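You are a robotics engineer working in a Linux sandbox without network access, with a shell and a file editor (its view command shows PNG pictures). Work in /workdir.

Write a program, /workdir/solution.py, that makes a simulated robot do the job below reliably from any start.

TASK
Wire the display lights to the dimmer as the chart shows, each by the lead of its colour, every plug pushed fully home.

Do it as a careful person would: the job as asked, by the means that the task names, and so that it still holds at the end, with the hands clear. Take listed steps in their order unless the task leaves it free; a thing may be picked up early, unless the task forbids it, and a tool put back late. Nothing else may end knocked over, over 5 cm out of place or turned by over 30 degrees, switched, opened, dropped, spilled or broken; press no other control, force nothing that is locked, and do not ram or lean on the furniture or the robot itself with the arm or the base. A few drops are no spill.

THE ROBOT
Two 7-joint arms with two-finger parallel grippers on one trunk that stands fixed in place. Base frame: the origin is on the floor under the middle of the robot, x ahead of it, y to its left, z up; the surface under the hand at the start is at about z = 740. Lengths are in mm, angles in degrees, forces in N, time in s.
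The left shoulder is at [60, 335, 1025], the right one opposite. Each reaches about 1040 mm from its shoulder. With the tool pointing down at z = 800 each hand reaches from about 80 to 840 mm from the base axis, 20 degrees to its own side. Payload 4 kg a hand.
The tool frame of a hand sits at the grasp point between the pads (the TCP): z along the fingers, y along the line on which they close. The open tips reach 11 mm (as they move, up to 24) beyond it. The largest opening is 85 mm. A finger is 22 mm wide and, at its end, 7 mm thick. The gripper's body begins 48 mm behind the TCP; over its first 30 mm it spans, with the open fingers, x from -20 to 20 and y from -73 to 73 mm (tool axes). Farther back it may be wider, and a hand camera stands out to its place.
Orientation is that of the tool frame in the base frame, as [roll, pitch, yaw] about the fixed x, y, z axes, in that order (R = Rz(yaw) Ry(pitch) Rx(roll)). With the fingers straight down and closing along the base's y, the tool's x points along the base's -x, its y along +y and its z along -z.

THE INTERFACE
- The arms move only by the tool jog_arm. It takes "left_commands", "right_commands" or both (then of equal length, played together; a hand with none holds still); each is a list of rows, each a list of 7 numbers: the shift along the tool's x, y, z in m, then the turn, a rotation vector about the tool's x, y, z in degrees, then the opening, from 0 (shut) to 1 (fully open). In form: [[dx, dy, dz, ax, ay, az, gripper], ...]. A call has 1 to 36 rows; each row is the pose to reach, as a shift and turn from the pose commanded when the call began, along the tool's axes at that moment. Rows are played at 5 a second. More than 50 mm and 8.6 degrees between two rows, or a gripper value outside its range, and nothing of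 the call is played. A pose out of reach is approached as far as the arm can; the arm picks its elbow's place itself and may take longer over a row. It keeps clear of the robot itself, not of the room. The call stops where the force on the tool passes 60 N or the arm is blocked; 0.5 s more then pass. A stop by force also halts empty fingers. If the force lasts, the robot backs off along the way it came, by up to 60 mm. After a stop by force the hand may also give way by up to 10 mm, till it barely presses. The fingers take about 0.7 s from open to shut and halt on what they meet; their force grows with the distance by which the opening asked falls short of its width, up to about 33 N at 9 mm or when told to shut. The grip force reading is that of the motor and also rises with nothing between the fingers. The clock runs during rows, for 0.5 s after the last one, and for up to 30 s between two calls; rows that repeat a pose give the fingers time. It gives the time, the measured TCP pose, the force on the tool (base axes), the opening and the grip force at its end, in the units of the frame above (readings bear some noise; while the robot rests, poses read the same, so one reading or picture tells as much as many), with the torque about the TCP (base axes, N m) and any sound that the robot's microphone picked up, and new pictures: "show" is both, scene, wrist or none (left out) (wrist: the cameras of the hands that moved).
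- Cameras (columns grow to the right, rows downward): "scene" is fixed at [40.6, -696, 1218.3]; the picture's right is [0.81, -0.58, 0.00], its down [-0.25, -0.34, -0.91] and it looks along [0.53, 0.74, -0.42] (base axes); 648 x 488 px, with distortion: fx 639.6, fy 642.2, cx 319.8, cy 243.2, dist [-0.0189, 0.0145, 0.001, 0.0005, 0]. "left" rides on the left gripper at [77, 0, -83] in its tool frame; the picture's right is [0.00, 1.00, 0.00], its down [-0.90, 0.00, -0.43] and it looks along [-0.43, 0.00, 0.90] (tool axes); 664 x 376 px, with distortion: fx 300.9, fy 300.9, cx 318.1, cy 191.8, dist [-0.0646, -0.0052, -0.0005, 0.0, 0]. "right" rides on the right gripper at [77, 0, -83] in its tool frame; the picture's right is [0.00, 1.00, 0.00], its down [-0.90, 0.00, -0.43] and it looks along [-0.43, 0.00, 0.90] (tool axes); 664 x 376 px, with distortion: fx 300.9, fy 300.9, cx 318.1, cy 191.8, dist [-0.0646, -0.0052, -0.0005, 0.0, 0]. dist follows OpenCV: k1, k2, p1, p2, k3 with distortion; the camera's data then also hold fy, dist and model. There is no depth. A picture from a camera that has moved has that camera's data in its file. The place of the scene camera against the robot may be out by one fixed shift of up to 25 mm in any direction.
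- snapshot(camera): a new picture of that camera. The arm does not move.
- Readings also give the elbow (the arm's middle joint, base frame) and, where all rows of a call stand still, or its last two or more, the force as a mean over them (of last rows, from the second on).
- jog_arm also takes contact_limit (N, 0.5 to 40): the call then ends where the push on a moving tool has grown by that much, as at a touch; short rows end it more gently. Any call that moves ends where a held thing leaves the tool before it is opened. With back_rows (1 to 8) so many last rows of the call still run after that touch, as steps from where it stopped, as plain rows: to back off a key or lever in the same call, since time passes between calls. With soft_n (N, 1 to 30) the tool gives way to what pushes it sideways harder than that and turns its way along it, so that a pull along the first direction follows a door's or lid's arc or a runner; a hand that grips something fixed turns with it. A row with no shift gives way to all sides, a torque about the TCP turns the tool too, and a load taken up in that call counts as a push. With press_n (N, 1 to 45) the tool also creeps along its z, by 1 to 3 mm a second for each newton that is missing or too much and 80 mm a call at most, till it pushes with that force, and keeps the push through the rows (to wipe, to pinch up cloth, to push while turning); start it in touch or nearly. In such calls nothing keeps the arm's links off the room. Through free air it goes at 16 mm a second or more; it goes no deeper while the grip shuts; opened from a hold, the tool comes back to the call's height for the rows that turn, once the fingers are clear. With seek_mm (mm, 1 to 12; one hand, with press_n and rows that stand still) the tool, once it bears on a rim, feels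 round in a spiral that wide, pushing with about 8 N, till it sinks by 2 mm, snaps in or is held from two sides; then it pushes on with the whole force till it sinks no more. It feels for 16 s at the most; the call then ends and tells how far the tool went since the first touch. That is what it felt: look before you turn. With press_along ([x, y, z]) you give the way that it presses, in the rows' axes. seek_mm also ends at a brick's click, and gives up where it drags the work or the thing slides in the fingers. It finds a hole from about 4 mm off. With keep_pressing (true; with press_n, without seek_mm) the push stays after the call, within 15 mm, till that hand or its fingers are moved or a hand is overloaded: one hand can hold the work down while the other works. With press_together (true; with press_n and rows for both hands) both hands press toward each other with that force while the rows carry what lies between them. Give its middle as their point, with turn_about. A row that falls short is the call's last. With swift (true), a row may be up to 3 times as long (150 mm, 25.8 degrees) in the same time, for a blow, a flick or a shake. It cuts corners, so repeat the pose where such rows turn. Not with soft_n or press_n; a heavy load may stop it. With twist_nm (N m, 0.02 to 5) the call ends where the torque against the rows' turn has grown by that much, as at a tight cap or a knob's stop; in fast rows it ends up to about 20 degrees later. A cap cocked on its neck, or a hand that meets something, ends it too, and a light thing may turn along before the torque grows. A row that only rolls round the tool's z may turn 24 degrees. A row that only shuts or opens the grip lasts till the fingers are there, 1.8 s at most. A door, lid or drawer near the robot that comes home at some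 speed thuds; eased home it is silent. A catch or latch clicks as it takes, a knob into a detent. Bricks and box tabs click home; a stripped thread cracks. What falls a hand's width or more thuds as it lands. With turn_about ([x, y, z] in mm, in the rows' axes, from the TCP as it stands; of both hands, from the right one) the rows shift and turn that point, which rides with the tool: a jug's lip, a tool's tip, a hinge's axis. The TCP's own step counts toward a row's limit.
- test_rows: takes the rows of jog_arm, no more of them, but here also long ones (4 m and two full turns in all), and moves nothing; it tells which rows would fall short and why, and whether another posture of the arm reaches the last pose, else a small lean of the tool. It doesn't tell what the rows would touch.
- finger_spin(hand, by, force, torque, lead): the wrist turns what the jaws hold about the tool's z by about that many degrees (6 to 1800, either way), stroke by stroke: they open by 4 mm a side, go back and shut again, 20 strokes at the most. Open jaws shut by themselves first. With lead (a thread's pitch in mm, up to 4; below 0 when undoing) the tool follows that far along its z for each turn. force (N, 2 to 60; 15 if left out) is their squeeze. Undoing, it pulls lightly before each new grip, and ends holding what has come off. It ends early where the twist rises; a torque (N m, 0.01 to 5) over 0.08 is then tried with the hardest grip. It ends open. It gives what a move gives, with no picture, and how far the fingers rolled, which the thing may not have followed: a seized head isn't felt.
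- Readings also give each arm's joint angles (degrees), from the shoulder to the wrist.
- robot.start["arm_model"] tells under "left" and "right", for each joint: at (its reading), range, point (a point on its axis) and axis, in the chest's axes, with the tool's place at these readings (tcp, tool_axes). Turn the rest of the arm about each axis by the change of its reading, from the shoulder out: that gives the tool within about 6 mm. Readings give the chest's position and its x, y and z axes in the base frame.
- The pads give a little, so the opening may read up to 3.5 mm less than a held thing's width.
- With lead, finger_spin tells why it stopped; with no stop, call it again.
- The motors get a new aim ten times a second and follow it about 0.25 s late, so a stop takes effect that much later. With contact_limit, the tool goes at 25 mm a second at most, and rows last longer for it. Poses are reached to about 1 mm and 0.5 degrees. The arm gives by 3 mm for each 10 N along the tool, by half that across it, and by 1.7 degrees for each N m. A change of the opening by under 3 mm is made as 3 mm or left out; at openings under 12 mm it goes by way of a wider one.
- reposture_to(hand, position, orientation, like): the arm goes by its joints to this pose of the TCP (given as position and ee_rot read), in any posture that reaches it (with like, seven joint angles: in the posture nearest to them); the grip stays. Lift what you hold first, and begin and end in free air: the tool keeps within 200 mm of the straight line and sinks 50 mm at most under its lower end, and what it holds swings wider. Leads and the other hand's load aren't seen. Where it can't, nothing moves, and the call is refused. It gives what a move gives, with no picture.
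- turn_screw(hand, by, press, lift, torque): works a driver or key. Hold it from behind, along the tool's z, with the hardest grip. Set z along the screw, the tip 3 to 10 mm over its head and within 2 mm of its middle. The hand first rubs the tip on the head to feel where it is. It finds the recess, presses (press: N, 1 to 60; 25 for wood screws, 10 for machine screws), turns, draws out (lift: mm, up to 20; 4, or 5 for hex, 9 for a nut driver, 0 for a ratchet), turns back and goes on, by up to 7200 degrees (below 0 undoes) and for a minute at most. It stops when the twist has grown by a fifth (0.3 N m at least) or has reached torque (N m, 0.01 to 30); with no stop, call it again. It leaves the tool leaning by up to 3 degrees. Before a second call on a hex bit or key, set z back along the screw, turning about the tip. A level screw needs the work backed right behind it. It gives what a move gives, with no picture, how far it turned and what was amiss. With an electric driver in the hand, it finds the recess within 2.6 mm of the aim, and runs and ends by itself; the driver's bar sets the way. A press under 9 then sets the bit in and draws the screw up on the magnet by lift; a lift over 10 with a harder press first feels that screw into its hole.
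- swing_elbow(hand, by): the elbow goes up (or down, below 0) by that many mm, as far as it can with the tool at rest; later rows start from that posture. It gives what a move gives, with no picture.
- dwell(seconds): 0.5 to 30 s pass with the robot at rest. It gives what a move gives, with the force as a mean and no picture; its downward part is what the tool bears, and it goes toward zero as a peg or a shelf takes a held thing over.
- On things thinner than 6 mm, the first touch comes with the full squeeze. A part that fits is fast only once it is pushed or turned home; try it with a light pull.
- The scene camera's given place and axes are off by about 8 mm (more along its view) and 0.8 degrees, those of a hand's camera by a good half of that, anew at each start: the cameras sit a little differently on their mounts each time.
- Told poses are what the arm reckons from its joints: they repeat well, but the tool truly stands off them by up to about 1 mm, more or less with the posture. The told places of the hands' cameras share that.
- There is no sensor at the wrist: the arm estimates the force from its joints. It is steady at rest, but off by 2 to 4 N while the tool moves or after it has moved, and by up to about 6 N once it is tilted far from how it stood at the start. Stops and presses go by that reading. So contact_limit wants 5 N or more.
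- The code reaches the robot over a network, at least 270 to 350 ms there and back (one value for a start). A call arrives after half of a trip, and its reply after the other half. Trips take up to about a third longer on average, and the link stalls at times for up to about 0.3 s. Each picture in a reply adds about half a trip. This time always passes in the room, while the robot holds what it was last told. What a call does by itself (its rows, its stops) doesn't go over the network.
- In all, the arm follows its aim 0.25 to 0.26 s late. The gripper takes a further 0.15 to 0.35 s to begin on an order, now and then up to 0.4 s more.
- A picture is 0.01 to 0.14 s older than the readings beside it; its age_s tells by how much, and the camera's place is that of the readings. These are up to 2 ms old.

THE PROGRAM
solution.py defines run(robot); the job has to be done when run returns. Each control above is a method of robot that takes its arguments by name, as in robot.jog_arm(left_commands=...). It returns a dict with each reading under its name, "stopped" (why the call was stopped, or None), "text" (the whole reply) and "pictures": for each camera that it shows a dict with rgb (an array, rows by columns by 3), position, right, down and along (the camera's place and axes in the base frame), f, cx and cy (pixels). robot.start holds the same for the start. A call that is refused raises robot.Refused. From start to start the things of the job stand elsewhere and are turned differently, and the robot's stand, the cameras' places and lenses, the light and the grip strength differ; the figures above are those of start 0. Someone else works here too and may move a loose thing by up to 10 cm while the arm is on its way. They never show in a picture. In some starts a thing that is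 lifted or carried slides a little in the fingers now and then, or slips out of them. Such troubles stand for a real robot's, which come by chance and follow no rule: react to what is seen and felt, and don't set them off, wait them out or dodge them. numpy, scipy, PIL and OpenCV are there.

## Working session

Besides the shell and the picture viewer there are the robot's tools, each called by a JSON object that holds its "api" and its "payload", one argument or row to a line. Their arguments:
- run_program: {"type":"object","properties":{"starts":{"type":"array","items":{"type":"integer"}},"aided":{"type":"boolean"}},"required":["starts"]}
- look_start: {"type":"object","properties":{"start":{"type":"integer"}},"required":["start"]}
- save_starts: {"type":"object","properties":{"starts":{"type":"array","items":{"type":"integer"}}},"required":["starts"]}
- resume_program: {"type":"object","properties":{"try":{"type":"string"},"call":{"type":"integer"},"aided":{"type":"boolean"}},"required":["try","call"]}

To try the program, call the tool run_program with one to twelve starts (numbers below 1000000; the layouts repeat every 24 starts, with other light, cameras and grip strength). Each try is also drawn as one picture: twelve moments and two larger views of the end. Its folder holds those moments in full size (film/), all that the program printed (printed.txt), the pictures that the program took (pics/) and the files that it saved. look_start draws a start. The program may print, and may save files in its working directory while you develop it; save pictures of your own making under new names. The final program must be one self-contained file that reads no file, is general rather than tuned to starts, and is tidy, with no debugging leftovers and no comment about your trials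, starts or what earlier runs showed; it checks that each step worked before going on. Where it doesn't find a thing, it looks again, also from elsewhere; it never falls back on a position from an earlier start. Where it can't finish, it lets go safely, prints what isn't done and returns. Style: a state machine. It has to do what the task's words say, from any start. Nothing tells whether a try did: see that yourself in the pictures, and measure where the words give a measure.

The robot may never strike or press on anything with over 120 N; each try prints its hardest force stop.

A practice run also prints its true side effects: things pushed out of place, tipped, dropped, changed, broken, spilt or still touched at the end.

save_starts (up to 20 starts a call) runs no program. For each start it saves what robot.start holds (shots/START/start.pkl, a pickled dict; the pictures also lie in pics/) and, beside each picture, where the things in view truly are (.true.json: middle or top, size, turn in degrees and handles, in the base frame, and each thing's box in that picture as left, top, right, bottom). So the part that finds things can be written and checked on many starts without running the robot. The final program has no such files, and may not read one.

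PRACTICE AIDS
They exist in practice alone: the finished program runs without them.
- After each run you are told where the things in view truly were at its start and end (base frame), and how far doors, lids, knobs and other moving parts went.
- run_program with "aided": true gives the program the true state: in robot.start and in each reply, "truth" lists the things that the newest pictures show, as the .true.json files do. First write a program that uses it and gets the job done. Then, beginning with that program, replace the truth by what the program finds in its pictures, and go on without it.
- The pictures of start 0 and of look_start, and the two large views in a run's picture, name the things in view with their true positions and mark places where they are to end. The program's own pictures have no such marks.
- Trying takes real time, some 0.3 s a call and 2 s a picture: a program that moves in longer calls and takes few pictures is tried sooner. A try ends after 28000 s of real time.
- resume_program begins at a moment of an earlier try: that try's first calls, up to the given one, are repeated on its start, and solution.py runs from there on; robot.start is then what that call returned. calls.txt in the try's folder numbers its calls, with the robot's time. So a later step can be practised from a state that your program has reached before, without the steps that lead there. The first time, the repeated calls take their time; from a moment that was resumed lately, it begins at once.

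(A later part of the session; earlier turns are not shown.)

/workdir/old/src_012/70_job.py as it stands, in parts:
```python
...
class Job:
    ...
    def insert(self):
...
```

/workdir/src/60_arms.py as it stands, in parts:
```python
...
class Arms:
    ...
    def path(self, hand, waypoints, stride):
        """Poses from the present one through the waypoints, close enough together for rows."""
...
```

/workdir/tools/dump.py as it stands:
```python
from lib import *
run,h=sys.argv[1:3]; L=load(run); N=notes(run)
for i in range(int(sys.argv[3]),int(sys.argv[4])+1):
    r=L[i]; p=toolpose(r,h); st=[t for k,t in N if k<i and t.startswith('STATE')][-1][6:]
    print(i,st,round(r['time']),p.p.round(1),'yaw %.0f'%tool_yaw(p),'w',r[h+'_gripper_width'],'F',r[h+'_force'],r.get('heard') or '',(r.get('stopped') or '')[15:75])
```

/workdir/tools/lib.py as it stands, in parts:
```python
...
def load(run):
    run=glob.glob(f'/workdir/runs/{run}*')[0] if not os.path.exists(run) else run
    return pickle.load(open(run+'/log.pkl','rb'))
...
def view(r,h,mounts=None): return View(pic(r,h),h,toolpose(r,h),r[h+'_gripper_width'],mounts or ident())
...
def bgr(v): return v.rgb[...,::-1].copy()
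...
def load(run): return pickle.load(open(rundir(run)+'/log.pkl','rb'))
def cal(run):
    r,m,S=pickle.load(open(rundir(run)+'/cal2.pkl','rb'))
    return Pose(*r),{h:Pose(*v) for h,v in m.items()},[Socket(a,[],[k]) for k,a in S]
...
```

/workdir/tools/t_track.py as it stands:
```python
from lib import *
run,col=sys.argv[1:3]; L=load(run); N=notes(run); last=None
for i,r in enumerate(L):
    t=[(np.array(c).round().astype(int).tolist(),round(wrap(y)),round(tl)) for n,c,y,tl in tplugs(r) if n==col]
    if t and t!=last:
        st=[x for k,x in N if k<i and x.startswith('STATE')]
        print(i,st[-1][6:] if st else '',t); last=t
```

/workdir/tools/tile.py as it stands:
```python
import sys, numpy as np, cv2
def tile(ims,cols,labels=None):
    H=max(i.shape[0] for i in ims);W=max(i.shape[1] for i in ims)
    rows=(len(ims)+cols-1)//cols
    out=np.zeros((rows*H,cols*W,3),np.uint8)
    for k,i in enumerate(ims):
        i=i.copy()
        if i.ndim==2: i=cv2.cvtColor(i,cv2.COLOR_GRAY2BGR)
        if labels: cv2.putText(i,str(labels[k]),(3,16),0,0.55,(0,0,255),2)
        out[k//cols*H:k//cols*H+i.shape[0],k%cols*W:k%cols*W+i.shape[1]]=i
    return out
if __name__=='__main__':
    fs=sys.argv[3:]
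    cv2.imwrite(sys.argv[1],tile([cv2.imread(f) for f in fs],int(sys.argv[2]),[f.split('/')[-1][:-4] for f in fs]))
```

{"api": "run_program", "payload": {
  "starts": [1,3,4,5,7,9,10,0],
  "aided": true
}}

```text
start 1: the program ran to its end; ended at 266 s after 81 calls; force stops 0; side effects: none; picture: runs/015_start1/film.png
truly, at the start (base frame, mm): red lead middle [438.0, 207.0, 743.0]; red plug middle [456.0, 63.0, 746.0], turned -163.0 degrees; red plug middle [506.0, 79.0, 746.0], turned -163.0 degrees; blue lead middle [546.0, -288.0, 743.0]; blue plug middle [549.0, -142.0, 746.0], turned -14.0 degrees; blue plug middle [599.0, -155.0, 746.0], turned -14.0 degrees; yellow lead middle [528.0, 190.0, 743.0]; yellow plug middle [572.0, 52.0, 746.0], turned -152.0 degrees; yellow plug middle [618.0, 76.0, 746.0], turned -152.0 degrees; black lead middle [458.0, -371.0, 743.0]; black plug middle [455.0, -224.0, 746.0], turned -8.0 degrees; black plug middle [504.0, -237.0, 746.0], turned -17.0 degrees; wiring chart middle [882.0, 67.0, 873.0], turned -93.0 degrees
truly, at the end (base frame, mm): red lead middle [446.0, 169.0, 743.0]; red plug middle [473.0, 41.0, 746.0], turned -155.0 degrees; red plug middle [510.0, 30.0, 746.0], turned -158.0 degrees; blue lead middle [582.0, -123.0, 746.0]; blue plug middle [470.0, -90.0, 746.0], turned 18.0 degrees; blue plug middle [646.0, 20.0, 770.0], turned -90.0 degrees; yellow lead middle [527.0, -163.0, 757.0]; yellow plug middle [646.0, -320.0, 770.0], turned -90.0 degrees; yellow plug middle [646.0, -21.0, 771.0], turned -90.0 degrees; black lead middle [458.0, -371.0, 743.0]; black plug middle [455.0, -224.0, 746.0], turned -8.0 degrees; black plug middle [504.0, -237.0, 746.0],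 turned -16.0 degrees
Not done: the red lead is not plugged into the dimmer.
Not done: the red lead is not plugged into its light.
Not done: the blue lead is not plugged into its light.
Not done: the black lead is not plugged into the dimmer.
Not done: the black lead is not plugged into its light.
{'survey': 6, 'inspect': 1}

start 3: the program ran to its end; ended at 571 s after 169 calls; force stops 0; side effects: none; picture: runs/015_start3/film.png
truly, at the start (base frame, mm): red lead middle [608.0, 409.0, 743.0]; red plug middle [552.0, 275.0, 746.0], turned 167.0 degrees; red plug middle [603.0, 264.0, 746.0], turned 167.0 degrees; blue lead middle [641.0, -24.0, 743.0]; blue plug middle [560.0, 89.0, 746.0], turned 34.0 degrees; blue plug middle [603.0, 119.0, 746.0], turned 34.0 degrees; yellow lead middle [663.0, 322.0, 743.0]; yellow plug middle [614.0, 187.0, 746.0], turned 169.0 degrees; yellow plug middle [665.0, 177.0, 746.0], turned 169.0 degrees; black lead middle [423.0, -77.0, 738.0]; black plug middle [490.0, 51.0, 746.0], turned -38.0 degrees; black plug middle [531.0, 19.0, 746.0], turned -38.0 degrees
truly, at the end (base frame, mm): red lead middle [479.0, 173.0, 706.0]; red plug middle [401.0, 169.0, 518.0], turned 88.0 degrees; red plug middle [696.0, 160.0, 769.0], turned -90.0 degrees; blue lead middle [618.0, -8.0, 748.0]; blue plug middle [696.0, 119.0, 770.0], turned -90.0 degrees; blue plug middle [564.0, 1.0, 747.0], turned 96.0 degrees; yellow lead middle [584.0, -60.0, 764.0]; yellow plug middle [696.0, 80.0, 770.0], turned -90.0 degrees; yellow plug middle [696.0, -220.0, 770.0], turned -90.0 degrees; black lead middle [423.0, -77.0, 738.0]; black plug middle [489.0, 52.0, 746.0], turned -39.0 degrees; black plug middle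 [531.0, 19.0, 746.0], turned -38.0 degrees
Not done: the red lead is not plugged into its light.
Not done: the blue lead is not plugged into its light.
Not done: the black lead is not plugged into the dimmer.
Not done: the black lead is not plugged into its light.
{'survey': 11, 'haul': 3, 'give_up_grasp': 1, 'lay_down': 1}

start 4: the program ran to its end; ended at 572 s after 168 calls; force stops 0; side effects: none; picture: runs/015_start4/film.png
truly, at the start (base frame, mm): red lead middle [413.0, 56.0, 743.0]; red plug middle [449.0, -84.0, 746.0], turned -155.0 degrees; red plug middle [496.0, -62.0, 746.0], turned -155.0 degrees; blue lead middle [610.0, -187.0, 743.0]; blue plug middle [573.0, -48.0, 746.0], turned 5.0 degrees; blue plug middle [625.0, -44.0, 746.0], turned 5.0 degrees; yellow lead middle [546.0, 162.0, 743.0]; yellow plug middle [573.0, 20.0, 746.0], turned -159.0 degrees; yellow plug middle [622.0, 39.0, 746.0], turned -159.0 degrees; black lead middle [457.0, -292.0, 743.0]; black plug middle [418.0, -153.0, 746.0], turned 5.0 degrees; black plug middle [470.0, -148.0, 746.0], turned 5.0 degrees
truly, at the end (base frame, mm): red lead middle [534.0, -95.0, 762.0]; red plug middle [646.0, 10.0, 770.0], turned 50.0 degrees; red plug middle [646.0, -230.0, 770.0], turned -90.0 degrees; blue lead middle [530.0, 110.0, 751.0]; blue plug middle [646.0, 269.0, 770.0], turned -89.0 degrees; blue plug middle [646.0, -30.0, 770.0], turned -90.0 degrees; yellow lead middle [560.0, -455.0, 771.0]; yellow plug middle [646.0, -370.0, 770.0], turned -90.0 degrees; yellow plug middle [633.0, -417.0, 752.0], turned -93.0 degrees; black lead middle [519.0, -12.0, 764.0]; black plug middle [646.0, 130.0, 770.0], turned -90.0 degrees; black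 plug middle [646.0, -110.0, 770.0], turned -90.0 degrees
Not done: the yellow lead is not plugged into the dimmer.
{'survey': 12, 'give_up_grasp': 1, 'lay_down': 1, 'haul': 1}

start 5: the program ran to its end; ended at 536 s after 158 calls; force stops 0; side effects: none; picture: runs/015_start5/film.png
truly, at the start (base frame, mm): red lead middle [378.0, 291.0, 743.0]; red plug middle [365.0, 146.0, 746.0], turned -175.0 degrees; red plug middle [417.0, 151.0, 746.0], turned -175.0 degrees; blue lead middle [491.0, -174.0, 743.0]; blue plug middle [464.0, -31.0, 746.0], turned 1.0 degrees; blue plug middle [516.0, -33.0, 746.0], turned 1.0 degrees; yellow lead middle [523.0, 201.0, 743.0]; yellow plug middle [443.0, 81.0, 746.0], turned 157.0 degrees; yellow plug middle [491.0, 60.0, 746.0], turned 157.0 degrees; black lead middle [532.0, -259.0, 743.0]; black plug middle [501.0, -117.0, 746.0], turned 0.0 degrees; black plug middle [553.0, -117.0, 746.0], turned 2.0 degrees; wiring chart middle [874.0, -55.0, 873.0], turned -84.0 degrees
truly, at the end (base frame, mm): red lead middle [466.0, -2.0, 753.0]; red plug middle [596.0, -129.0, 770.0], turned -93.0 degrees; red plug middle [596.0, 109.0, 770.0], turned -87.0 degrees; blue lead middle [533.0, 249.0, 756.0]; blue plug middle [596.0, 369.0, 770.0], turned -89.0 degrees; blue plug middle [596.0, 70.0, 770.0], turned -91.0 degrees; yellow lead middle [475.0, 144.0, 749.0]; yellow plug middle [392.0, 37.0, 750.0], turned -179.0 degrees; yellow plug middle [596.0, 30.0, 770.0], turned -91.0 degrees; black lead middle [525.0, 113.0, 751.0]; black plug middle [445.0, 39.0, 748.0], turned -175.0 degrees; black plug middle [596.0, -10.0, 770.0], turned -91.0 degrees
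Not done: the yellow lead is not plugged into its light.
Not done: the black lead is not plugged into its light.
{'survey': 11, 'haul': 1, 'give_up_grasp': 1, 'lay_down': 1}

start 7: the program ran to its end; ended at 307 s after 87 calls; force stops 0; side effects: none; picture: runs/015_start7/film.png
truly, at the start (base frame, mm): red lead middle [434.0, 156.0, 740.0]; red plug middle [497.0, 26.0, 746.0], turned -144.0 degrees; red plug middle [539.0, 56.0, 746.0], turned -144.0 degrees; blue lead middle [555.0, -249.0, 743.0]; blue plug middle [598.0, -112.0, 746.0], turned -28.0 degrees; blue plug middle [644.0, -136.0, 746.0], turned -28.0 degrees; yellow lead middle [628.0, 266.0, 743.0]; yellow plug middle [597.0, 124.0, 746.0], turned 178.0 degrees; yellow plug middle [649.0, 123.0, 746.0], turned 178.0 degrees; black lead middle [629.0, -171.0, 744.0]; black plug middle [570.0, -43.0, 746.0], turned 15.0 degrees; black plug middle [620.0, -29.0, 746.0], turned 15.0 degrees
truly, at the end (base frame, mm): red lead middle [430.0, 151.0, 740.0]; red plug middle [497.0, 26.0, 746.0], turned -144.0 degrees; red plug middle [533.0, 48.0, 746.0], turned -136.0 degrees; blue lead middle [550.0, -256.0, 743.0]; blue plug middle [595.0, -114.0, 746.0], turned -26.0 degrees; blue plug middle [638.0, -147.0, 746.0], turned -27.0 degrees; yellow lead middle [609.0, -204.0, 769.0]; yellow plug middle [696.0, -320.0, 769.0], turned 90.0 degrees; yellow plug middle [695.0, -21.0, 770.0], turned -86.0 degrees; black lead middle [628.0, -177.0, 744.0]; black plug middle [570.0, -60.0, 746.0], turned 5.0 degrees; black plug middle [622.0, -27.0, 746.0], turned 24.0 degrees
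Not done: the red lead is not plugged into the dimmer.
Not done: the red lead is not plugged into its light.
Not done: the blue lead is not plugged into the dimmer.
Not done: the blue lead is not plugged into its light.
Not done: the black lead is not plugged into the dimmer.
Not done: the black lead is not plugged into its light.
{'survey': 6, 'haul': 1, 'inspect': 1}

start 9: the program ran to its end; ended at 549 s after 177 calls; force stops 0; side effects: none; picture: runs/015_start9/film.png
truly, at the start (base frame, mm): red lead middle [440.0, 154.0, 742.0]; red plug middle [479.0, 15.0, 746.0], turned -154.0 degrees; red plug middle [526.0, 38.0, 746.0], turned -154.0 degrees; blue lead middle [649.0, -160.0, 743.0]; blue plug middle [573.0, -43.0, 746.0], turned 32.0 degrees; blue plug middle [617.0, -16.0, 746.0], turned 32.0 degrees; yellow lead middle [606.0, 245.0, 743.0]; yellow plug middle [565.0, 106.0, 746.0], turned 174.0 degrees; yellow plug middle [616.0, 100.0, 746.0], turned 174.0 degrees; black lead middle [519.0, -211.0, 743.0]; black plug middle [458.0, -80.0, 746.0], turned 15.0 degrees; black plug middle [508.0, -66.0, 746.0], turned 15.0 degrees
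truly, at the end (base frame, mm): red lead middle [438.0, 153.0, 742.0]; red plug middle [479.0, 15.0, 746.0], turned -154.0 degrees; red plug middle [511.0, 32.0, 746.0], turned -161.0 degrees; blue lead middle [503.0, 63.0, 756.0]; blue plug middle [488.0, 251.0, 750.0], turned -61.0 degrees; blue plug middle [696.0, -30.0, 769.0], turned -90.0 degrees; yellow lead middle [634.0, 77.0, 751.0]; yellow plug middle [530.0, 40.0, 746.0], turned 172.0 degrees; yellow plug middle [696.0, -70.0, 770.0], turned -90.0 degrees; black lead middle [516.0, -209.0, 743.0]; black plug middle [456.0, -79.0, 746.0], turned 8.0 degrees; black plug middle [506.0, -64.0, 746.0], turned 14.0 degrees
Not done: the red lead is not plugged into the dimmer.
Not done: the red lead is not plugged into its light.
Not done: the blue lead is not plugged into its light.
Not done: the yellow lead is not plugged into its light.
Not done: the black lead is not plugged into the dimmer.
Not done: the black lead is not plugged into its light.
{'survey': 12, 'haul': 1, 'lay_down': 6, 'roll': 6, 'give_up_grasp': 1}

start 10: the program ran to its end; ended at 538 s after 166 calls; force stops 0; side effects: none; picture: runs/015_start10/film.png
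truly, at the start (base frame, mm): red lead middle [501.0, 102.0, 743.0]; red plug middle [415.0, -14.0, 746.0], turned 155.0 degrees; red plug middle [462.0, -37.0, 746.0], turned 154.0 degrees; blue lead middle [500.0, -395.0, 743.0]; blue plug middle [485.0, -251.0, 746.0], turned -4.0 degrees; blue plug middle [537.0, -255.0, 746.0], turned -4.0 degrees; yellow lead middle [465.0, 150.0, 744.0]; yellow plug middle [524.0, 17.0, 746.0], turned -148.0 degrees; yellow plug middle [565.0, 47.0, 746.0], turned -143.0 degrees; black lead middle [383.0, -334.0, 743.0]; black plug middle [351.0, -193.0, 746.0], turned 3.0 degrees; black plug middle [403.0, -191.0, 746.0], turned 3.0 degrees
truly, at the end (base frame, mm): red lead middle [464.0, -53.0, 751.0]; red plug middle [482.0, -203.0, 746.0], turned -165.0 degrees; red plug middle [596.0, -40.0, 770.0], turned -90.0 degrees; blue lead middle [383.0, -121.0, 702.0]; blue plug middle [316.0, -137.0, 526.0], turned 108.0 degrees; blue plug middle [596.0, -80.0, 770.0], turned -90.0 degrees; yellow lead middle [503.0, -223.0, 755.0]; yellow plug middle [596.0, -420.0, 770.0], turned -92.0 degrees; yellow plug middle [595.0, -120.0, 770.0], turned -92.0 degrees; black lead middle [378.0, -334.0, 743.0]; black plug middle [319.0, -197.0, 746.0], turned 17.0 degrees; black plug middle [402.0, -191.0, 746.0], turned -3.0 degrees
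Not done: the red lead is not plugged into its light.
Not done: the blue lead is not plugged into its light.
Not done: the black lead is not plugged into the dimmer.
Not done: the black lead is not plugged into its light.
{'survey': 12, 'lay_down': 3, 'give_up_grasp': 3}

start 0: the program ran to its end; ended at 336 s after 100 calls; force stops 0; side effects: none; picture: runs/015_start0/film.png
truly, at the start (base frame, mm): red lead middle [337.0, 130.0, 743.0]; red plug middle [349.0, -14.0, 746.0], turned -165.0 degrees; red plug middle [399.0, 0.0, 746.0], turned -165.0 degrees; blue lead middle [486.0, -126.0, 743.0]; blue plug middle [441.0, 6.0, 746.0], turned 18.0 degrees; blue plug middle [491.0, 21.0, 746.0], turned 18.0 degrees; yellow lead middle [456.0, 229.0, 743.0]; yellow plug middle [441.0, 85.0, 746.0], turned -176.0 degrees; yellow plug middle [493.0, 89.0, 746.0], turned -176.0 degrees; black lead middle [342.0, -224.0, 743.0]; black plug middle [305.0, -84.0, 746.0], turned 4.0 degrees; black plug middle [357.0, -80.0, 746.0], turned 4.0 degrees; wiring chart middle [826.0, 101.0, 873.0], turned -82.0 degrees
truly, at the end (base frame, mm): red lead middle [418.0, -57.0, 766.0]; red plug middle [546.0, -180.0, 770.0], turned -90.0 degrees; red plug middle [546.0, 60.0, 770.0], turned -90.0 degrees; blue lead middle [486.0, -126.0, 743.0]; blue plug middle [441.0, 6.0, 746.0], turned 18.0 degrees; blue plug middle [491.0, 21.0, 746.0], turned 18.0 degrees; yellow lead middle [429.0, 90.0, 747.0]; yellow plug middle [462.0, 19.0, 746.0], turned -118.0 degrees; yellow plug middle [546.0, -20.0, 770.0], turned -91.0 degrees; black lead middle [342.0, -224.0, 743.0]; black plug middle [305.0, -84.0, 746.0], turned 4.0 degrees; black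 plug middle [357.0, -80.0, 746.0], turned 4.0 degrees
Not done: the blue lead is not plugged into the dimmer.
Not done: the blue lead is not plugged into its light.
Not done: the yellow lead is not plugged into its light.
Not done: the black lead is not plugged into the dimmer.
Not done: the black lead is not plugged into its light.
{'survey': 7, 'haul': 1, 'inspect': 1}
```

```bash
cd /workdir; python tools/brief.py 015_start0 015_start1 015_start3 015_start4 015_start5 015_start7 015_start9 015_start10; for s in 3 4 5 7 9 0; do echo == $s; k=$(grep -m1 "STATE haul" runs/015_start$s/notes.txt | cut -d' ' -f1); h=$(awk -v k=$k '$2=="move" && $1<=k {h=$3} END{print h}' runs/015_start$s/notes.txt); c=$(awk -v k=$k '$2=="move" && $1<=k {h=$4} END{print h}' runs/015_start$s/notes.txt); python tools/dump.py 015_start$s $h $k $((k+10)); python tools/t_track.py 015_start$s $c | awk -v k=$k '$1>=k-1 && $1<=k+11'; done
```

```text
== 015_start0
49 l red 349,-14,-70 s-4 D-180 >s-4 p0 t0 T h0.9 w11.9 TANGLED DROP [250.  30. 800.]
60 l red 279,97,180 arc270 i-180 >arc270 p0 t0 F h-0.0 w2.9 HAUL 230
== 015_start1
47 l yel 516,95,71 s-4 D-20 >s-4 p0 t0 T h0.3 w16.0 TANGLED DROP [514.  91. 826.]
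== 015_start3
36 r red 496,198,-82 s-4 D-180 >s-4 p0 t0 T h-0.3 w11.9 TANGLED DROP [309. 190. 800.]
48 l red 434,218,174 arc270 i-180 >arc270 p0 t0 F h-0.5 w2.4 HAUL 229
66 l red 455,197,174 arc294 i-180 >arc294 p0 t0 F h0.4 w2.1 HAUL 209
84 l red 430,182,174 arc270 i-180 >arc270 p0 t0 F h-0.2 w2.8 HAUL 228
115 l yel 672,170,-30 s-14 i-321 >s-14 p0 t14 F h18.4 GIVEUP
125 r blu 603,119,124 s-4 L20 D20 >s12 p0 t6 F h-0.2 w16.1 lay [570 -20] 123
153 r yel 632,208,64 s-4 L20 D-321 >s-4 p0 t0 T h-0.0 w16.1 P gap6.2 off[-6.2 0.4 0.7] P gap-2.3 SNAP
== 015_start4
34 l yel 580,20,29 s-4 D-20 >s-4 p0 t0 T h-0.5 w15.9 TANGLED DROP [ 245. -349.  801.]
72 l red 519,5,-17 s-4 D60 | l red 483,19,-28 arc36 i60 >arc36 p0 t29 F h1.6 w11.9 GIVEUP
84 l red 538,20,-48 s-4 D60 >s4 p11 t118 F h0.7 w11.9 lay [539 -50] -50
98 r red 540,-52,-56 s-4 D-180 >s-4 p0 t0 T h-0.3 w11.9 P gap4.2 off[-4.2 -0.1 0.8] P gap-3.5 SNAP
151 r yel 417,-309,150 arc300 i-20 | r yel 397,-304,-178 arc280 i-20 >arc270 p0 t0 F h-0.7 w2.3 HAUL 228
== 015_start5
34 l bla 492,-95,-47 s-4 D180 >s-4 p0 t2 T h-0.2 w12.1 TANGLED DROP [249. -39. 800.]
45 r bla 333,-16,-174 arc168 i180 | l bla 333,-11,-158 arc168 i180 >arc168 p0 t0 F h-0.0 w3.1 HAUL 225
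105 l bla 441,44,-88 s-4 D180 >s-4 p0 t0 T h-0.5 w16.8 GIVEUP
142 l yel 417,33,-104 s18 i-320 >s18 p0 t0 F h-0.3 w16.0 lay [370 70] -58
== 015_start7
34 r yel 643,54,-7 s-4 D-320 >s-4 p0 t0 T h-0.8 w15.9 TANGLED DROP [310.  10. 800.]
46 r yel 427,-2,150 arc180 i-320 >arc180 p0 t0 F h-0.2 w2.7 HAUL 229
== 015_start9
35 l blu 570,-15,81 s-4 D320 >s-4 p0 t0 T h-0.0 w15.8 TANGLED DROP [309. -61. 799.]
60 r blu 431,-99,168 arc264 i320 >arc264 p0 t0 F h0.1 w3.2 HAUL 231
76 l blu 599,-64,-11 s-4 D320 >s-4 p0 t0 T h-0.0 w11.9 lay [569 -11] -17
91 l blu 572,-14,-20 s-4 D320 >s-4 p0 t0 T h-1.0 w11.9 lay [589 29] -22
106 l blu 589,21,-24 s-4 D320 >s-4 p0 t0 T h-0.0 w11.9 lay [609 69] -25
121 l blu 608,69,-47 s-4 D320 >s-4 p0 t0 T h0.3 w11.9 lay [529 149] -46
136 l blu 544,162,-5 s-9 D320 >s-4 p0 t0 T h0.2 w11.9 lay [509 209] -2
151 l blu 520,195,8 s-4 D320 >s-4 p0 t0 T h0.3 w11.9 lay [489 249] 9
166 l blu 489,249,21 s-4 D320 >s-4 p0 t0 T h-0.3 w18.4 GIVEUP
== 015_start10
34 l blu 525,-75,30 s-4 D320 >s-4 p0 t24 T h0.7 w15.9 TANGLED DROP [ 250. -111.  800.]
59 l yel 552,10,43 s-4 D-20 >s-4 p0 t0 T h0.4 w15.9 P gap7.5 off[-7.5 0.2 0.6] S gap-3.2 SNAP
75 l red 446,-168,-135 s-4 D60 >s12 p0 t111 F h-0.3 w11.9 lay [ 488 -180 ] -135
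90 l red 486,-180,-111 s-4 D60 >s-4 p0 t78 T h0.6 w11.9 lay [429 -60] -34
107 l red 518,-141,-76 s-4 D60 | r red 513,-126,107 s-4 D60 | r red 517,-144,-77 s-4 D60 GIVEUP
119 r red 503,-103,121 s-4 D-180 | r red 501,-106,-49 s4 i-180 | r red 515,-129,107 s-4 D-180 GIVEUP
130 r red 505,-104,119 s-4 D-180 | r red 501,-106,-49 s4 i-180 | r red 515,-130,107 s-4 D-180 GIVEUP
138 l red 505,-101,-49 s-4 D60 | l red 507,-110,116 s-18 A i60 >s4 p0 t53 F h0.0 w12.7 lay [ 508 -220 ] 106
== 3
54 grip 197 [435.  220.8 765.3] yaw 174 w 2.4 F [0.0, -1.2, 0.2]  
55 haul 207 [526.8 160.8 939.8] yaw 174 w 2.4 F [0.3, -0.4, -0.2]  7 (left hand): the force on the tool changed by as much as w
56 haul 208 [517.9 166.3 923.1] yaw 174 w 2.4 F [-0.7, -1.4, -0.5]  
57 haul 214 [518.1 166.4 814.4] yaw 174 w 2.4 F [0.4, -1.2, 1.7]  
58 haul 217 [518.2 166.  769.9] yaw 174 w 2.4 F [-0.7, -1.7, -0.1]  
59 haul 218 [518.4 166.  770.1] yaw 174 w 2.4 F [-0.6, -1.7, -0.1]  
60 release 221 [518.3 166.  770.1] yaw 174 w 70.0 F [-0.7, -1.8, -0.2]  
61 release 223 [518.2 166.8 795.2] yaw 174 w 70.0 F [0.1, -1.3, -1.1]  
62 release 226 [517.8 165.9 840.6] yaw 174 w 70.0 F [0.1, -0.3, -2.9]  
63 release 229 [518.4 166.  895.1] yaw 174 w 70.0 F [0.6, -1.7, -2.8]  
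64 release 230 [517.7 166.3 965.4] yaw 174 w 70.0 F [-0.1, -1.4, -0.4]  
54 grip [([416, 212, 510], -162, 36), ([696, 160, 770], 0, 90)]
55 haul [([417, 169, 697], -138, 3), ([696, 160, 770], 0, 91)]
56 haul [([430, 168, 679], -143, 21), ([696, 160, 770], 0, 91)]
57 haul [([396, 179, 609], -111, 27), ([696, 160, 770], 0, 91)]
58 haul [([383, 189, 597], -69, 29), ([696, 160, 770], 0, 91)]
59 haul [([382, 190, 597], -71, 29), ([696, 160, 770], 0, 91)]
60 release [([394, 181, 591], -99, 28), ([696, 160, 770], 0, 91)]
61 release [([400, 181, 603], -111, 27), ([696, 160, 770], 0, 91)]
62 release [([412, 186, 630], -126, 26), ([696, 160, 770], 0, 91)]
63 release [([428, 189, 671], -141, 23), ([696, 160, 770], 0, 89)]
64 release [([404, 205, 506], -157, 28), ([696, 160, 771], 0, 88)]
65 survey [([407, 196, 505], -158, 29), ([696, 160, 771], 0, 88)]
== 4
158 grip 522 [ 387.2 -307.1  765. ] yaw -166 w 2.3 F [1.1, -0.6, 0.4]  
159 haul 548 [ 540.8 -568.4  832.3] yaw -166 w 2.3 F [0.5, -0.3, -0.7]  
160 haul 552 [ 540.9 -568.3  770.1] yaw -166 w 2.3 F [0.6, -0.7, -1.1]  
161 haul 553 [ 541.1 -568.5  770.4] yaw -166 w 2.3 F [0.7, -0.6, -1.1]  
162 release 555 [ 541.  -568.5  770.3] yaw -166 w 69.9 F [0.7, -0.8, -1.2]  
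163 release 557 [ 540.5 -568.5  795.3] yaw -166 w 69.9 F [-0.4, -1.6, -0.2]  
164 release 560 [ 541.  -568.2  840.2] yaw -166 w 69.9 F [1.2, -0.7, -1.2]  
165 release 563 [ 540.9 -568.3  895. ] yaw -166 w 69.9 F [1.0, -0.7, -0.3]  
166 release 565 [ 541.  -568.   965.9] yaw -166 w 69.9 F [0.4, -0.5, -0.4]  
167 finish 570 [ 355.5 -455.2 1021.7] yaw 23 w 69.9 F [0.9, -0.9, 0.2]  
168 finish 572 [ 330.8 -439.9 1029.9] yaw 0 w 69.9 F [0.8, -0.9, -0.3]  
158 grip [([646, -370, 770], 0, 91), ([358, -336, 510], 111, 13)]
159 haul [([646, -371, 770], 1, 90), ([626, -404, 752], 26, 61)]
160 haul [([646, -371, 770], 1, 90), ([632, -411, 750], 18, 74)]
161 haul [([646, -371, 770], 1, 90), ([632, -411, 749], 18, 75)]
162 release [([646, -370, 770], 0, 90), ([622, -413, 750], -7, 71)]
163 release [([646, -370, 770], 0, 90), ([633, -417, 752], -3, 62)]
164 release [([646, -370, 770], 0, 91), ([633, -417, 752], -3, 63)]
== 5
56 grip 194 [333.3 -12.2 765.8] yaw -162 w 3.1 F [-0.2, -0.6, 1.1]  
57 haul 220 [492.3 185.2 832.6] yaw -162 w 3.1 F [0.0, -0.1, 0.6]  
58 haul 223 [492.6 185.3 771.5] yaw -162 w 3.1 F [0.2, -0.3, 0.3]  
59 haul 225 [492.7 185.4 771.6] yaw -162 w 3.1 F [0.2, -0.3, 0.4]  
60 release 227 [492.7 185.4 771.7] yaw -162 w 70.6 F [0.1, -0.4, 0.1]  
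61 release 230 [492.5 185.7 796.5] yaw -162 w 70.6 F [-0.2, -0.7, 0.1]  
62 release 232 [492.  185.3 841.2] yaw -162 w 70.6 F [0.7, 0.1, 0.1]  
63 release 236 [492.1 185.  896.4] yaw -162 w 70.6 F [0.4, 0.2, -0.5]  
64 release 237 [491.8 184.5 965.2] yaw -162 w 70.6 F [-0.6, 0.2, 0.5]  
65 survey 242 [ 478.3  220.8 1015.8] yaw 0 w 85.0 F [0.3, 0.0, -0.9]  
66 survey 243 [ 477.5  219.9 1015.3] yaw -0 w 85.0 F [0.4, 0.0, -0.8]  
56 grip [([286, -26, 607], -179, 3), ([596, -10, 770], 0, 91)]
57 haul [([465, 69, 747], -162, 86), ([596, -10, 770], -1, 90)]
58 haul [([466, 52, 749], -71, 87), ([596, -10, 770], -1, 90)]
60 release [([466, 52, 749], -71, 88), ([596, -10, 770], -1, 90)]
== 7
52 grip 184 [427.9  -0.9 765.6] yaw 162 w 2.7 F [-0.2, -1.5, 0.2]  
53 haul 210 [ 590.3 -218.6  833.9] yaw 162 w 2.7 F [0.0, -1.5, 0.8]  
54 haul 214 [ 590.7 -219.1  770.7] yaw 162 w 2.7 F [-1.4, -1.2, 1.3]  
55 haul 215 [ 590.7 -219.1  770.7] yaw 162 w 2.7 F [-1.4, -1.0, 1.4]  
56 release 218 [ 590.6 -218.8  770.1] yaw 162 w 70.8 F [0.0, -0.5, -0.3]  
57 release 220 [ 591.  -219.1  796.4] yaw 162 w 70.8 F [-0.7, -1.7, -0.5]  
58 release 223 [ 590.6 -219.   840.9] yaw 162 w 70.8 F [-0.8, -1.3, -0.6]  
59 release 226 [ 590.8 -219.2  896. ] yaw 162 w 70.8 F [-1.0, -0.6, -2.1]  
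60 release 228 [ 591.5 -218.5  965.3] yaw 162 w 70.8 F [0.2, -1.8, -0.1]  
61 survey 233 [ 578.3 -170.8 1016.4] yaw -0 w 85.2 F [0.4, -2.6, -0.7]  
62 survey 234 [ 576.9 -170.1 1015.3] yaw 0 w 85.2 F [-1.0, -1.3, 0.8]  
52 grip [([401, -10, 593], -123, 2), ([696, -20, 770], 0, 91)]
53 haul [([621, -100, 746], -114, 90), ([696, -20, 770], 1, 90)]
54 haul [([628, -80, 748], -121, 95), ([696, -20, 770], 1, 90)]
56 release [([628, -81, 748], -118, 97), ([696, -20, 770], 1, 90)]
== 9
66 grip 223 [432.  -94.2 765.8] yaw -180 w 3.2 F [-0.2, 1.9, -0.3]  
67 haul 249 [ 587.4 -232.1  834. ] yaw -180 w 3.2 F [-0.5, 3.5, 0.7]  
68 haul 253 [ 588.4 -231.9  770.6] yaw -180 w 3.2 F [-1.2, 1.0, 0.3]  
69 haul 254 [ 588.4 -231.9  770.7] yaw -180 w 3.2 F [-1.2, 1.0, 0.2]  
70 release 256 [ 588.4 -231.9  770.7] yaw -180 w 69.8 F [-1.3, 1.1, -0.2]  
71 release 258 [ 588. -232.  796.] yaw -180 w 69.8 F [-0.1, 1.1, -2.2]  
72 release 261 [ 587.8 -231.7  841. ] yaw -180 w 69.8 F [-0.6, 3.0, -1.4]  
73 release 265 [ 587.8 -232.   895.8] yaw -180 w 69.8 F [0.3, 2.5, -2.0]  
74 release 266 [ 587.6 -231.6  965.2] yaw -180 w 69.8 F [0.6, 1.3, -2.3]  
75 survey 272 [ 579.2 -222.2 1010.3] yaw 22 w 85.3 F [0.1, 0.9, -0.5]  
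76 survey 273 [ 576.9 -220.4 1015.4] yaw -0 w 85.3 F [0.2, 1.5, -2.1]  
66 grip [([419, -93, 513], 156, 33), ([696, -30, 770], 0, 91)]
67 haul [([593, -66, 751], -19, 98), ([696, -30, 770], 1, 89)]
68 haul [([598, -66, 750], -11, 90), ([696, -30, 770], 1, 89)]
69 haul [([598, -66, 750], -11, 90), ([696, -31, 770], 1, 89)]
70 release [([598, -63, 749], -15, 90), ([696, -31, 770], 1, 89)]
== 0
66 grip 216 [279.8 100.4 765.7] yaw -180 w 2.9 F [0.6, 0.5, -1.1]  
67 haul 241 [439.  258.8 834.3] yaw -180 w 2.9 F [-0.1, -0.4, -0.5]  
68 haul 245 [439.3 259.2 770.6] yaw -180 w 2.9 F [1.6, -1.1, -0.1]  
69 haul 246 [439.3 259.2 770.6] yaw -180 w 2.9 F [1.5, -1.2, -0.4]  
70 release 249 [439.3 259.2 770.7] yaw -180 w 70.9 F [1.3, -1.2, -0.8]  
71 release 251 [439.  259.5 795.4] yaw -180 w 70.9 F [0.1, 0.5, -1.5]  
72 release 254 [439.3 259.1 840.8] yaw -180 w 70.9 F [-1.1, -0.3, -1.8]  
73 release 257 [439.1 259.3 894.9] yaw -180 w 70.9 F [1.4, 1.4, -2.5]  
74 release 259 [439.  259.6 966.4] yaw -180 w 70.9 F [0.4, 0.4, -2.5]  
75 survey 264 [ 429.2  180.3 1009.9] yaw -22 w 85.3 F [0.5, 1.2, -3.7]  
76 survey 266 [ 427.1  169.3 1015.6] yaw 0 w 85.3 F [-0.5, 0.5, -1.8]  
66 grip [([269, 92, 494], -100, 2), ([546, 60, 770], 0, 90)]
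67 haul [([371, 69, 749], -140, 87), ([546, 60, 771], 0, 88)]
68 haul [([364, 26, 746], -122, 89), ([546, 60, 771], -1, 88)]
69 haul [([366, 25, 746], -119, 89), ([546, 60, 771], -1, 88)]
70 release [([366, 23, 746], -119, 89), ([546, 60, 771], -1, 88)]
```

```bash
cd /workdir && python tools/dump.py 015_start9 left 76 106; python tools/t_track.py 015_start9 blue | awk '$1>=76 && $1<=122'; python - <<'EOF'
import sys; sys.path.insert(0,'/workdir/tools')
from lib import *
ims=[]
run='015_start9'; L=load(run); row,m,S=cal(run)
for k in (76,78,91,121,151,166):
    ims.append(bgr(view(L[k],'left',m)))
cv2.imwrite('/workdir/view/a.png',tile(ims,2))
print([t for t in (L[91]['truth']['things'] if isinstance(L[91]['truth'],dict) else L[91]['truth']) if 'blue' in t['name']])
EOF
```

```text
76 survey 273 [ 577.5  119.5 1015.7] yaw 0 w 85.3 F [0.3, -0.9, 0.9]  
77 approach 277 [ 577.5  119.2 1015.6] yaw 0 w 85.3 F [0.9, -1.6, 1.2]  
78 approach 281 [595.2 -62.6 834.9] yaw -11 w 26.3 F [1.6, -1.0, -0.7]  
79 grip 283 [593.3 -65.  788.5] yaw -18 w 26.3 F [0.8, 0.2, -0.5]  
80 grip 285 [594.  -63.4 765.6] yaw -17 w 26.3 F [1.7, -0.5, 0.2]  
81 grip 287 [594.  -63.5 765.8] yaw -17 w 11.9 F [1.8, -0.5, 0.4]  
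82 lift 291 [560.6 -53.1 798.1] yaw -17 w 11.9 F [2.0, -1.3, -0.7]  
83 lay_down 294 [565.1  -9.9 797.8] yaw -18 w 11.9 F [0.0, -0.9, -1.1]  
84 lay_down 296 [570.3   4.2 798.3] yaw -17 w 11.9 F [-1.7, -0.2, 1.6]  
85 lay_down 298 [569.6   4.  773.3] yaw -17 w 11.9 F [0.2, 0.6, 0.0]  
86 release 300 [569.8   3.9 773.8] yaw -17 w 71.3 F [1.8, -2.1, 2.3]  
87 release 302 [575.3  20.9 790.2] yaw -17 w 70.9 F [0.3, -1.7, -0.3]  
88 release 305 [584.4  51.  822.7] yaw -17 w 70.9 F [0.0, -1.8, 1.3]  
89 release 308 [595.7  88.1 861.5] yaw -17 w 70.9 F [-0.7, 1.2, -0.2]  
90 release 311 [602.7 107.3 965.1] yaw -18 w 70.9 F [1.7, -3.1, -1.1]  
91 survey 314 [ 577.9  119.6 1015.1] yaw -0 w 85.3 F [2.8, -1.2, 0.2]  
92 approach 318 [ 577.7  119.4 1016.1] yaw -0 w 85.3 F [1.9, -1.3, 1.1]  
93 approach 322 [569.9 -11.8 835.7] yaw -20 w 25.9 F [0.5, -0.9, -1.7]  
94 grip 323 [567.1 -11.6 787.9] yaw -22 w 25.9 F [0.5, -2.4, -1.0]  
95 grip 325 [567.9 -11.4 764.6] yaw -22 w 25.9 F [-1.2, -0.4, 0.4]  
96 grip 327 [568.  -11.5 764.9] yaw -22 w 11.9 F [-1.1, -0.3, 0.4]  
97 lift 331 [535.7   1.2 796.9] yaw -22 w 11.9 F [-0.2, 1.3, -1.3]  
98 lay_down 334 [585.7  31.5 796.5] yaw -22 w 11.9 F [-0.8, -1.7, -0.9]  
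99 lay_down 337 [580.7  18.  798.6] yaw -22 w 11.9 F [0.0, -1.1, -2.1]  
100 lay_down 339 [580.6  19.  773.1] yaw -22 w 11.9 F [-0.5, -0.6, -1.3]  
101 release 341 [580.8  18.4 773.9] yaw -22 w 70.6 F [1.6, -1.0, 0.1]  
102 release 343 [573.6   3.6 790.8] yaw -22 w 69.8 F [0.2, -1.3, -2.4]  
103 release 346 [561.7 -25.9 822.2] yaw -22 w 69.8 F [-0.5, -1.0, -2.1]  
104 release 349 [541.6 -53.9 861.3] yaw -22 w 69.8 F [0.1, -2.5, -2.7]  
105 release 352 [534.1 -73.5 965.5] yaw -22 w 69.8 F [0.0, -0.9, 0.1]  
106 survey 354 [ 576.5  119.5 1015.9] yaw 0 w 85.0 F [1.0, -0.1, -0.9]  
81 grip [([598, -65, 749], -145, 92), ([696, -31, 770], 1, 89)]
82 lift [([564, -55, 781], -139, 92), ([696, -31, 770], 1, 90)]
83 lay_down [([569, -11, 781], -125, 92), ([696, -31, 770], 1, 90)]
84 lay_down [([570, -9, 786], 166, 92), ([696, -31, 770], 1, 90)]
85 lay_down [([570, -9, 761], 166, 92), ([696, -31, 770], 1, 90)]
86 release [([571, -13, 750], -22, 90), ([696, -31, 770], 1, 90)]
96 grip [([570, -13, 751], -131, 94), ([696, -31, 770], 1, 90)]
97 lift [([538, 0, 783], -129, 94), ([696, -31, 770], 1, 91)]
98 lay_down [([588, 30, 783], -128, 94), ([696, -30, 770], 1, 91)]
99 lay_down [([587, 26, 789], -28, 93), ([696, -30, 770], 1, 91)]
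100 lay_down [([587, 27, 764], -28, 93), ([696, -30, 770], 0, 91)]
101 release [([587, 23, 751], -16, 85), ([696, -30, 770], 0, 91)]
111 grip [([586, 22, 752], 85, 87), ([696, -30, 770], 0, 91)]
112 lift [([555, 37, 784], 83, 87), ([696, -30, 770], 0, 91)]
113 lay_down [([608, 70, 783], 81, 87), ([696, -30, 769], 0, 92)]
114 lay_down [([609, 73, 788], 151, 88), ([696, -30, 769], 0, 92)]
115 lay_down [([610, 74, 763], 151, 88), ([696, -30, 769], 0, 92)]
116 release [([608, 67, 749], -43, 90), ([696, -30, 769], 0, 92)]
117 release [([608, 67, 748], -43, 90), ([696, -30, 769], 0, 92)]
[{'name': 'blue lead', 'centre': [543.0, -91.0, 755.0], 'corners': [[513.0, -192.0, 751.0], [675.0, -31.0, 770.0], [528.0, 2.0, 749.0], [489.0, -160.0, 742.0]], 'top_z': 771.0}, {'name': 'blue plug', 'centre': [571.0, -13.0, 750.0], 'size': [16.0, 12.0, 46.0], 'yaw': -112.0, 'tilt': 90, 'foot_top_z': [740.0, 760.0]}, {'name': 'blue plug', 'centre': [696.0, -31.0, 770.0], 'size': [16.0, 12.0, 46.0], 'yaw': -89.0, 'tilt': 90, 'foot_top_z': [764.0, 776.0]}]
```

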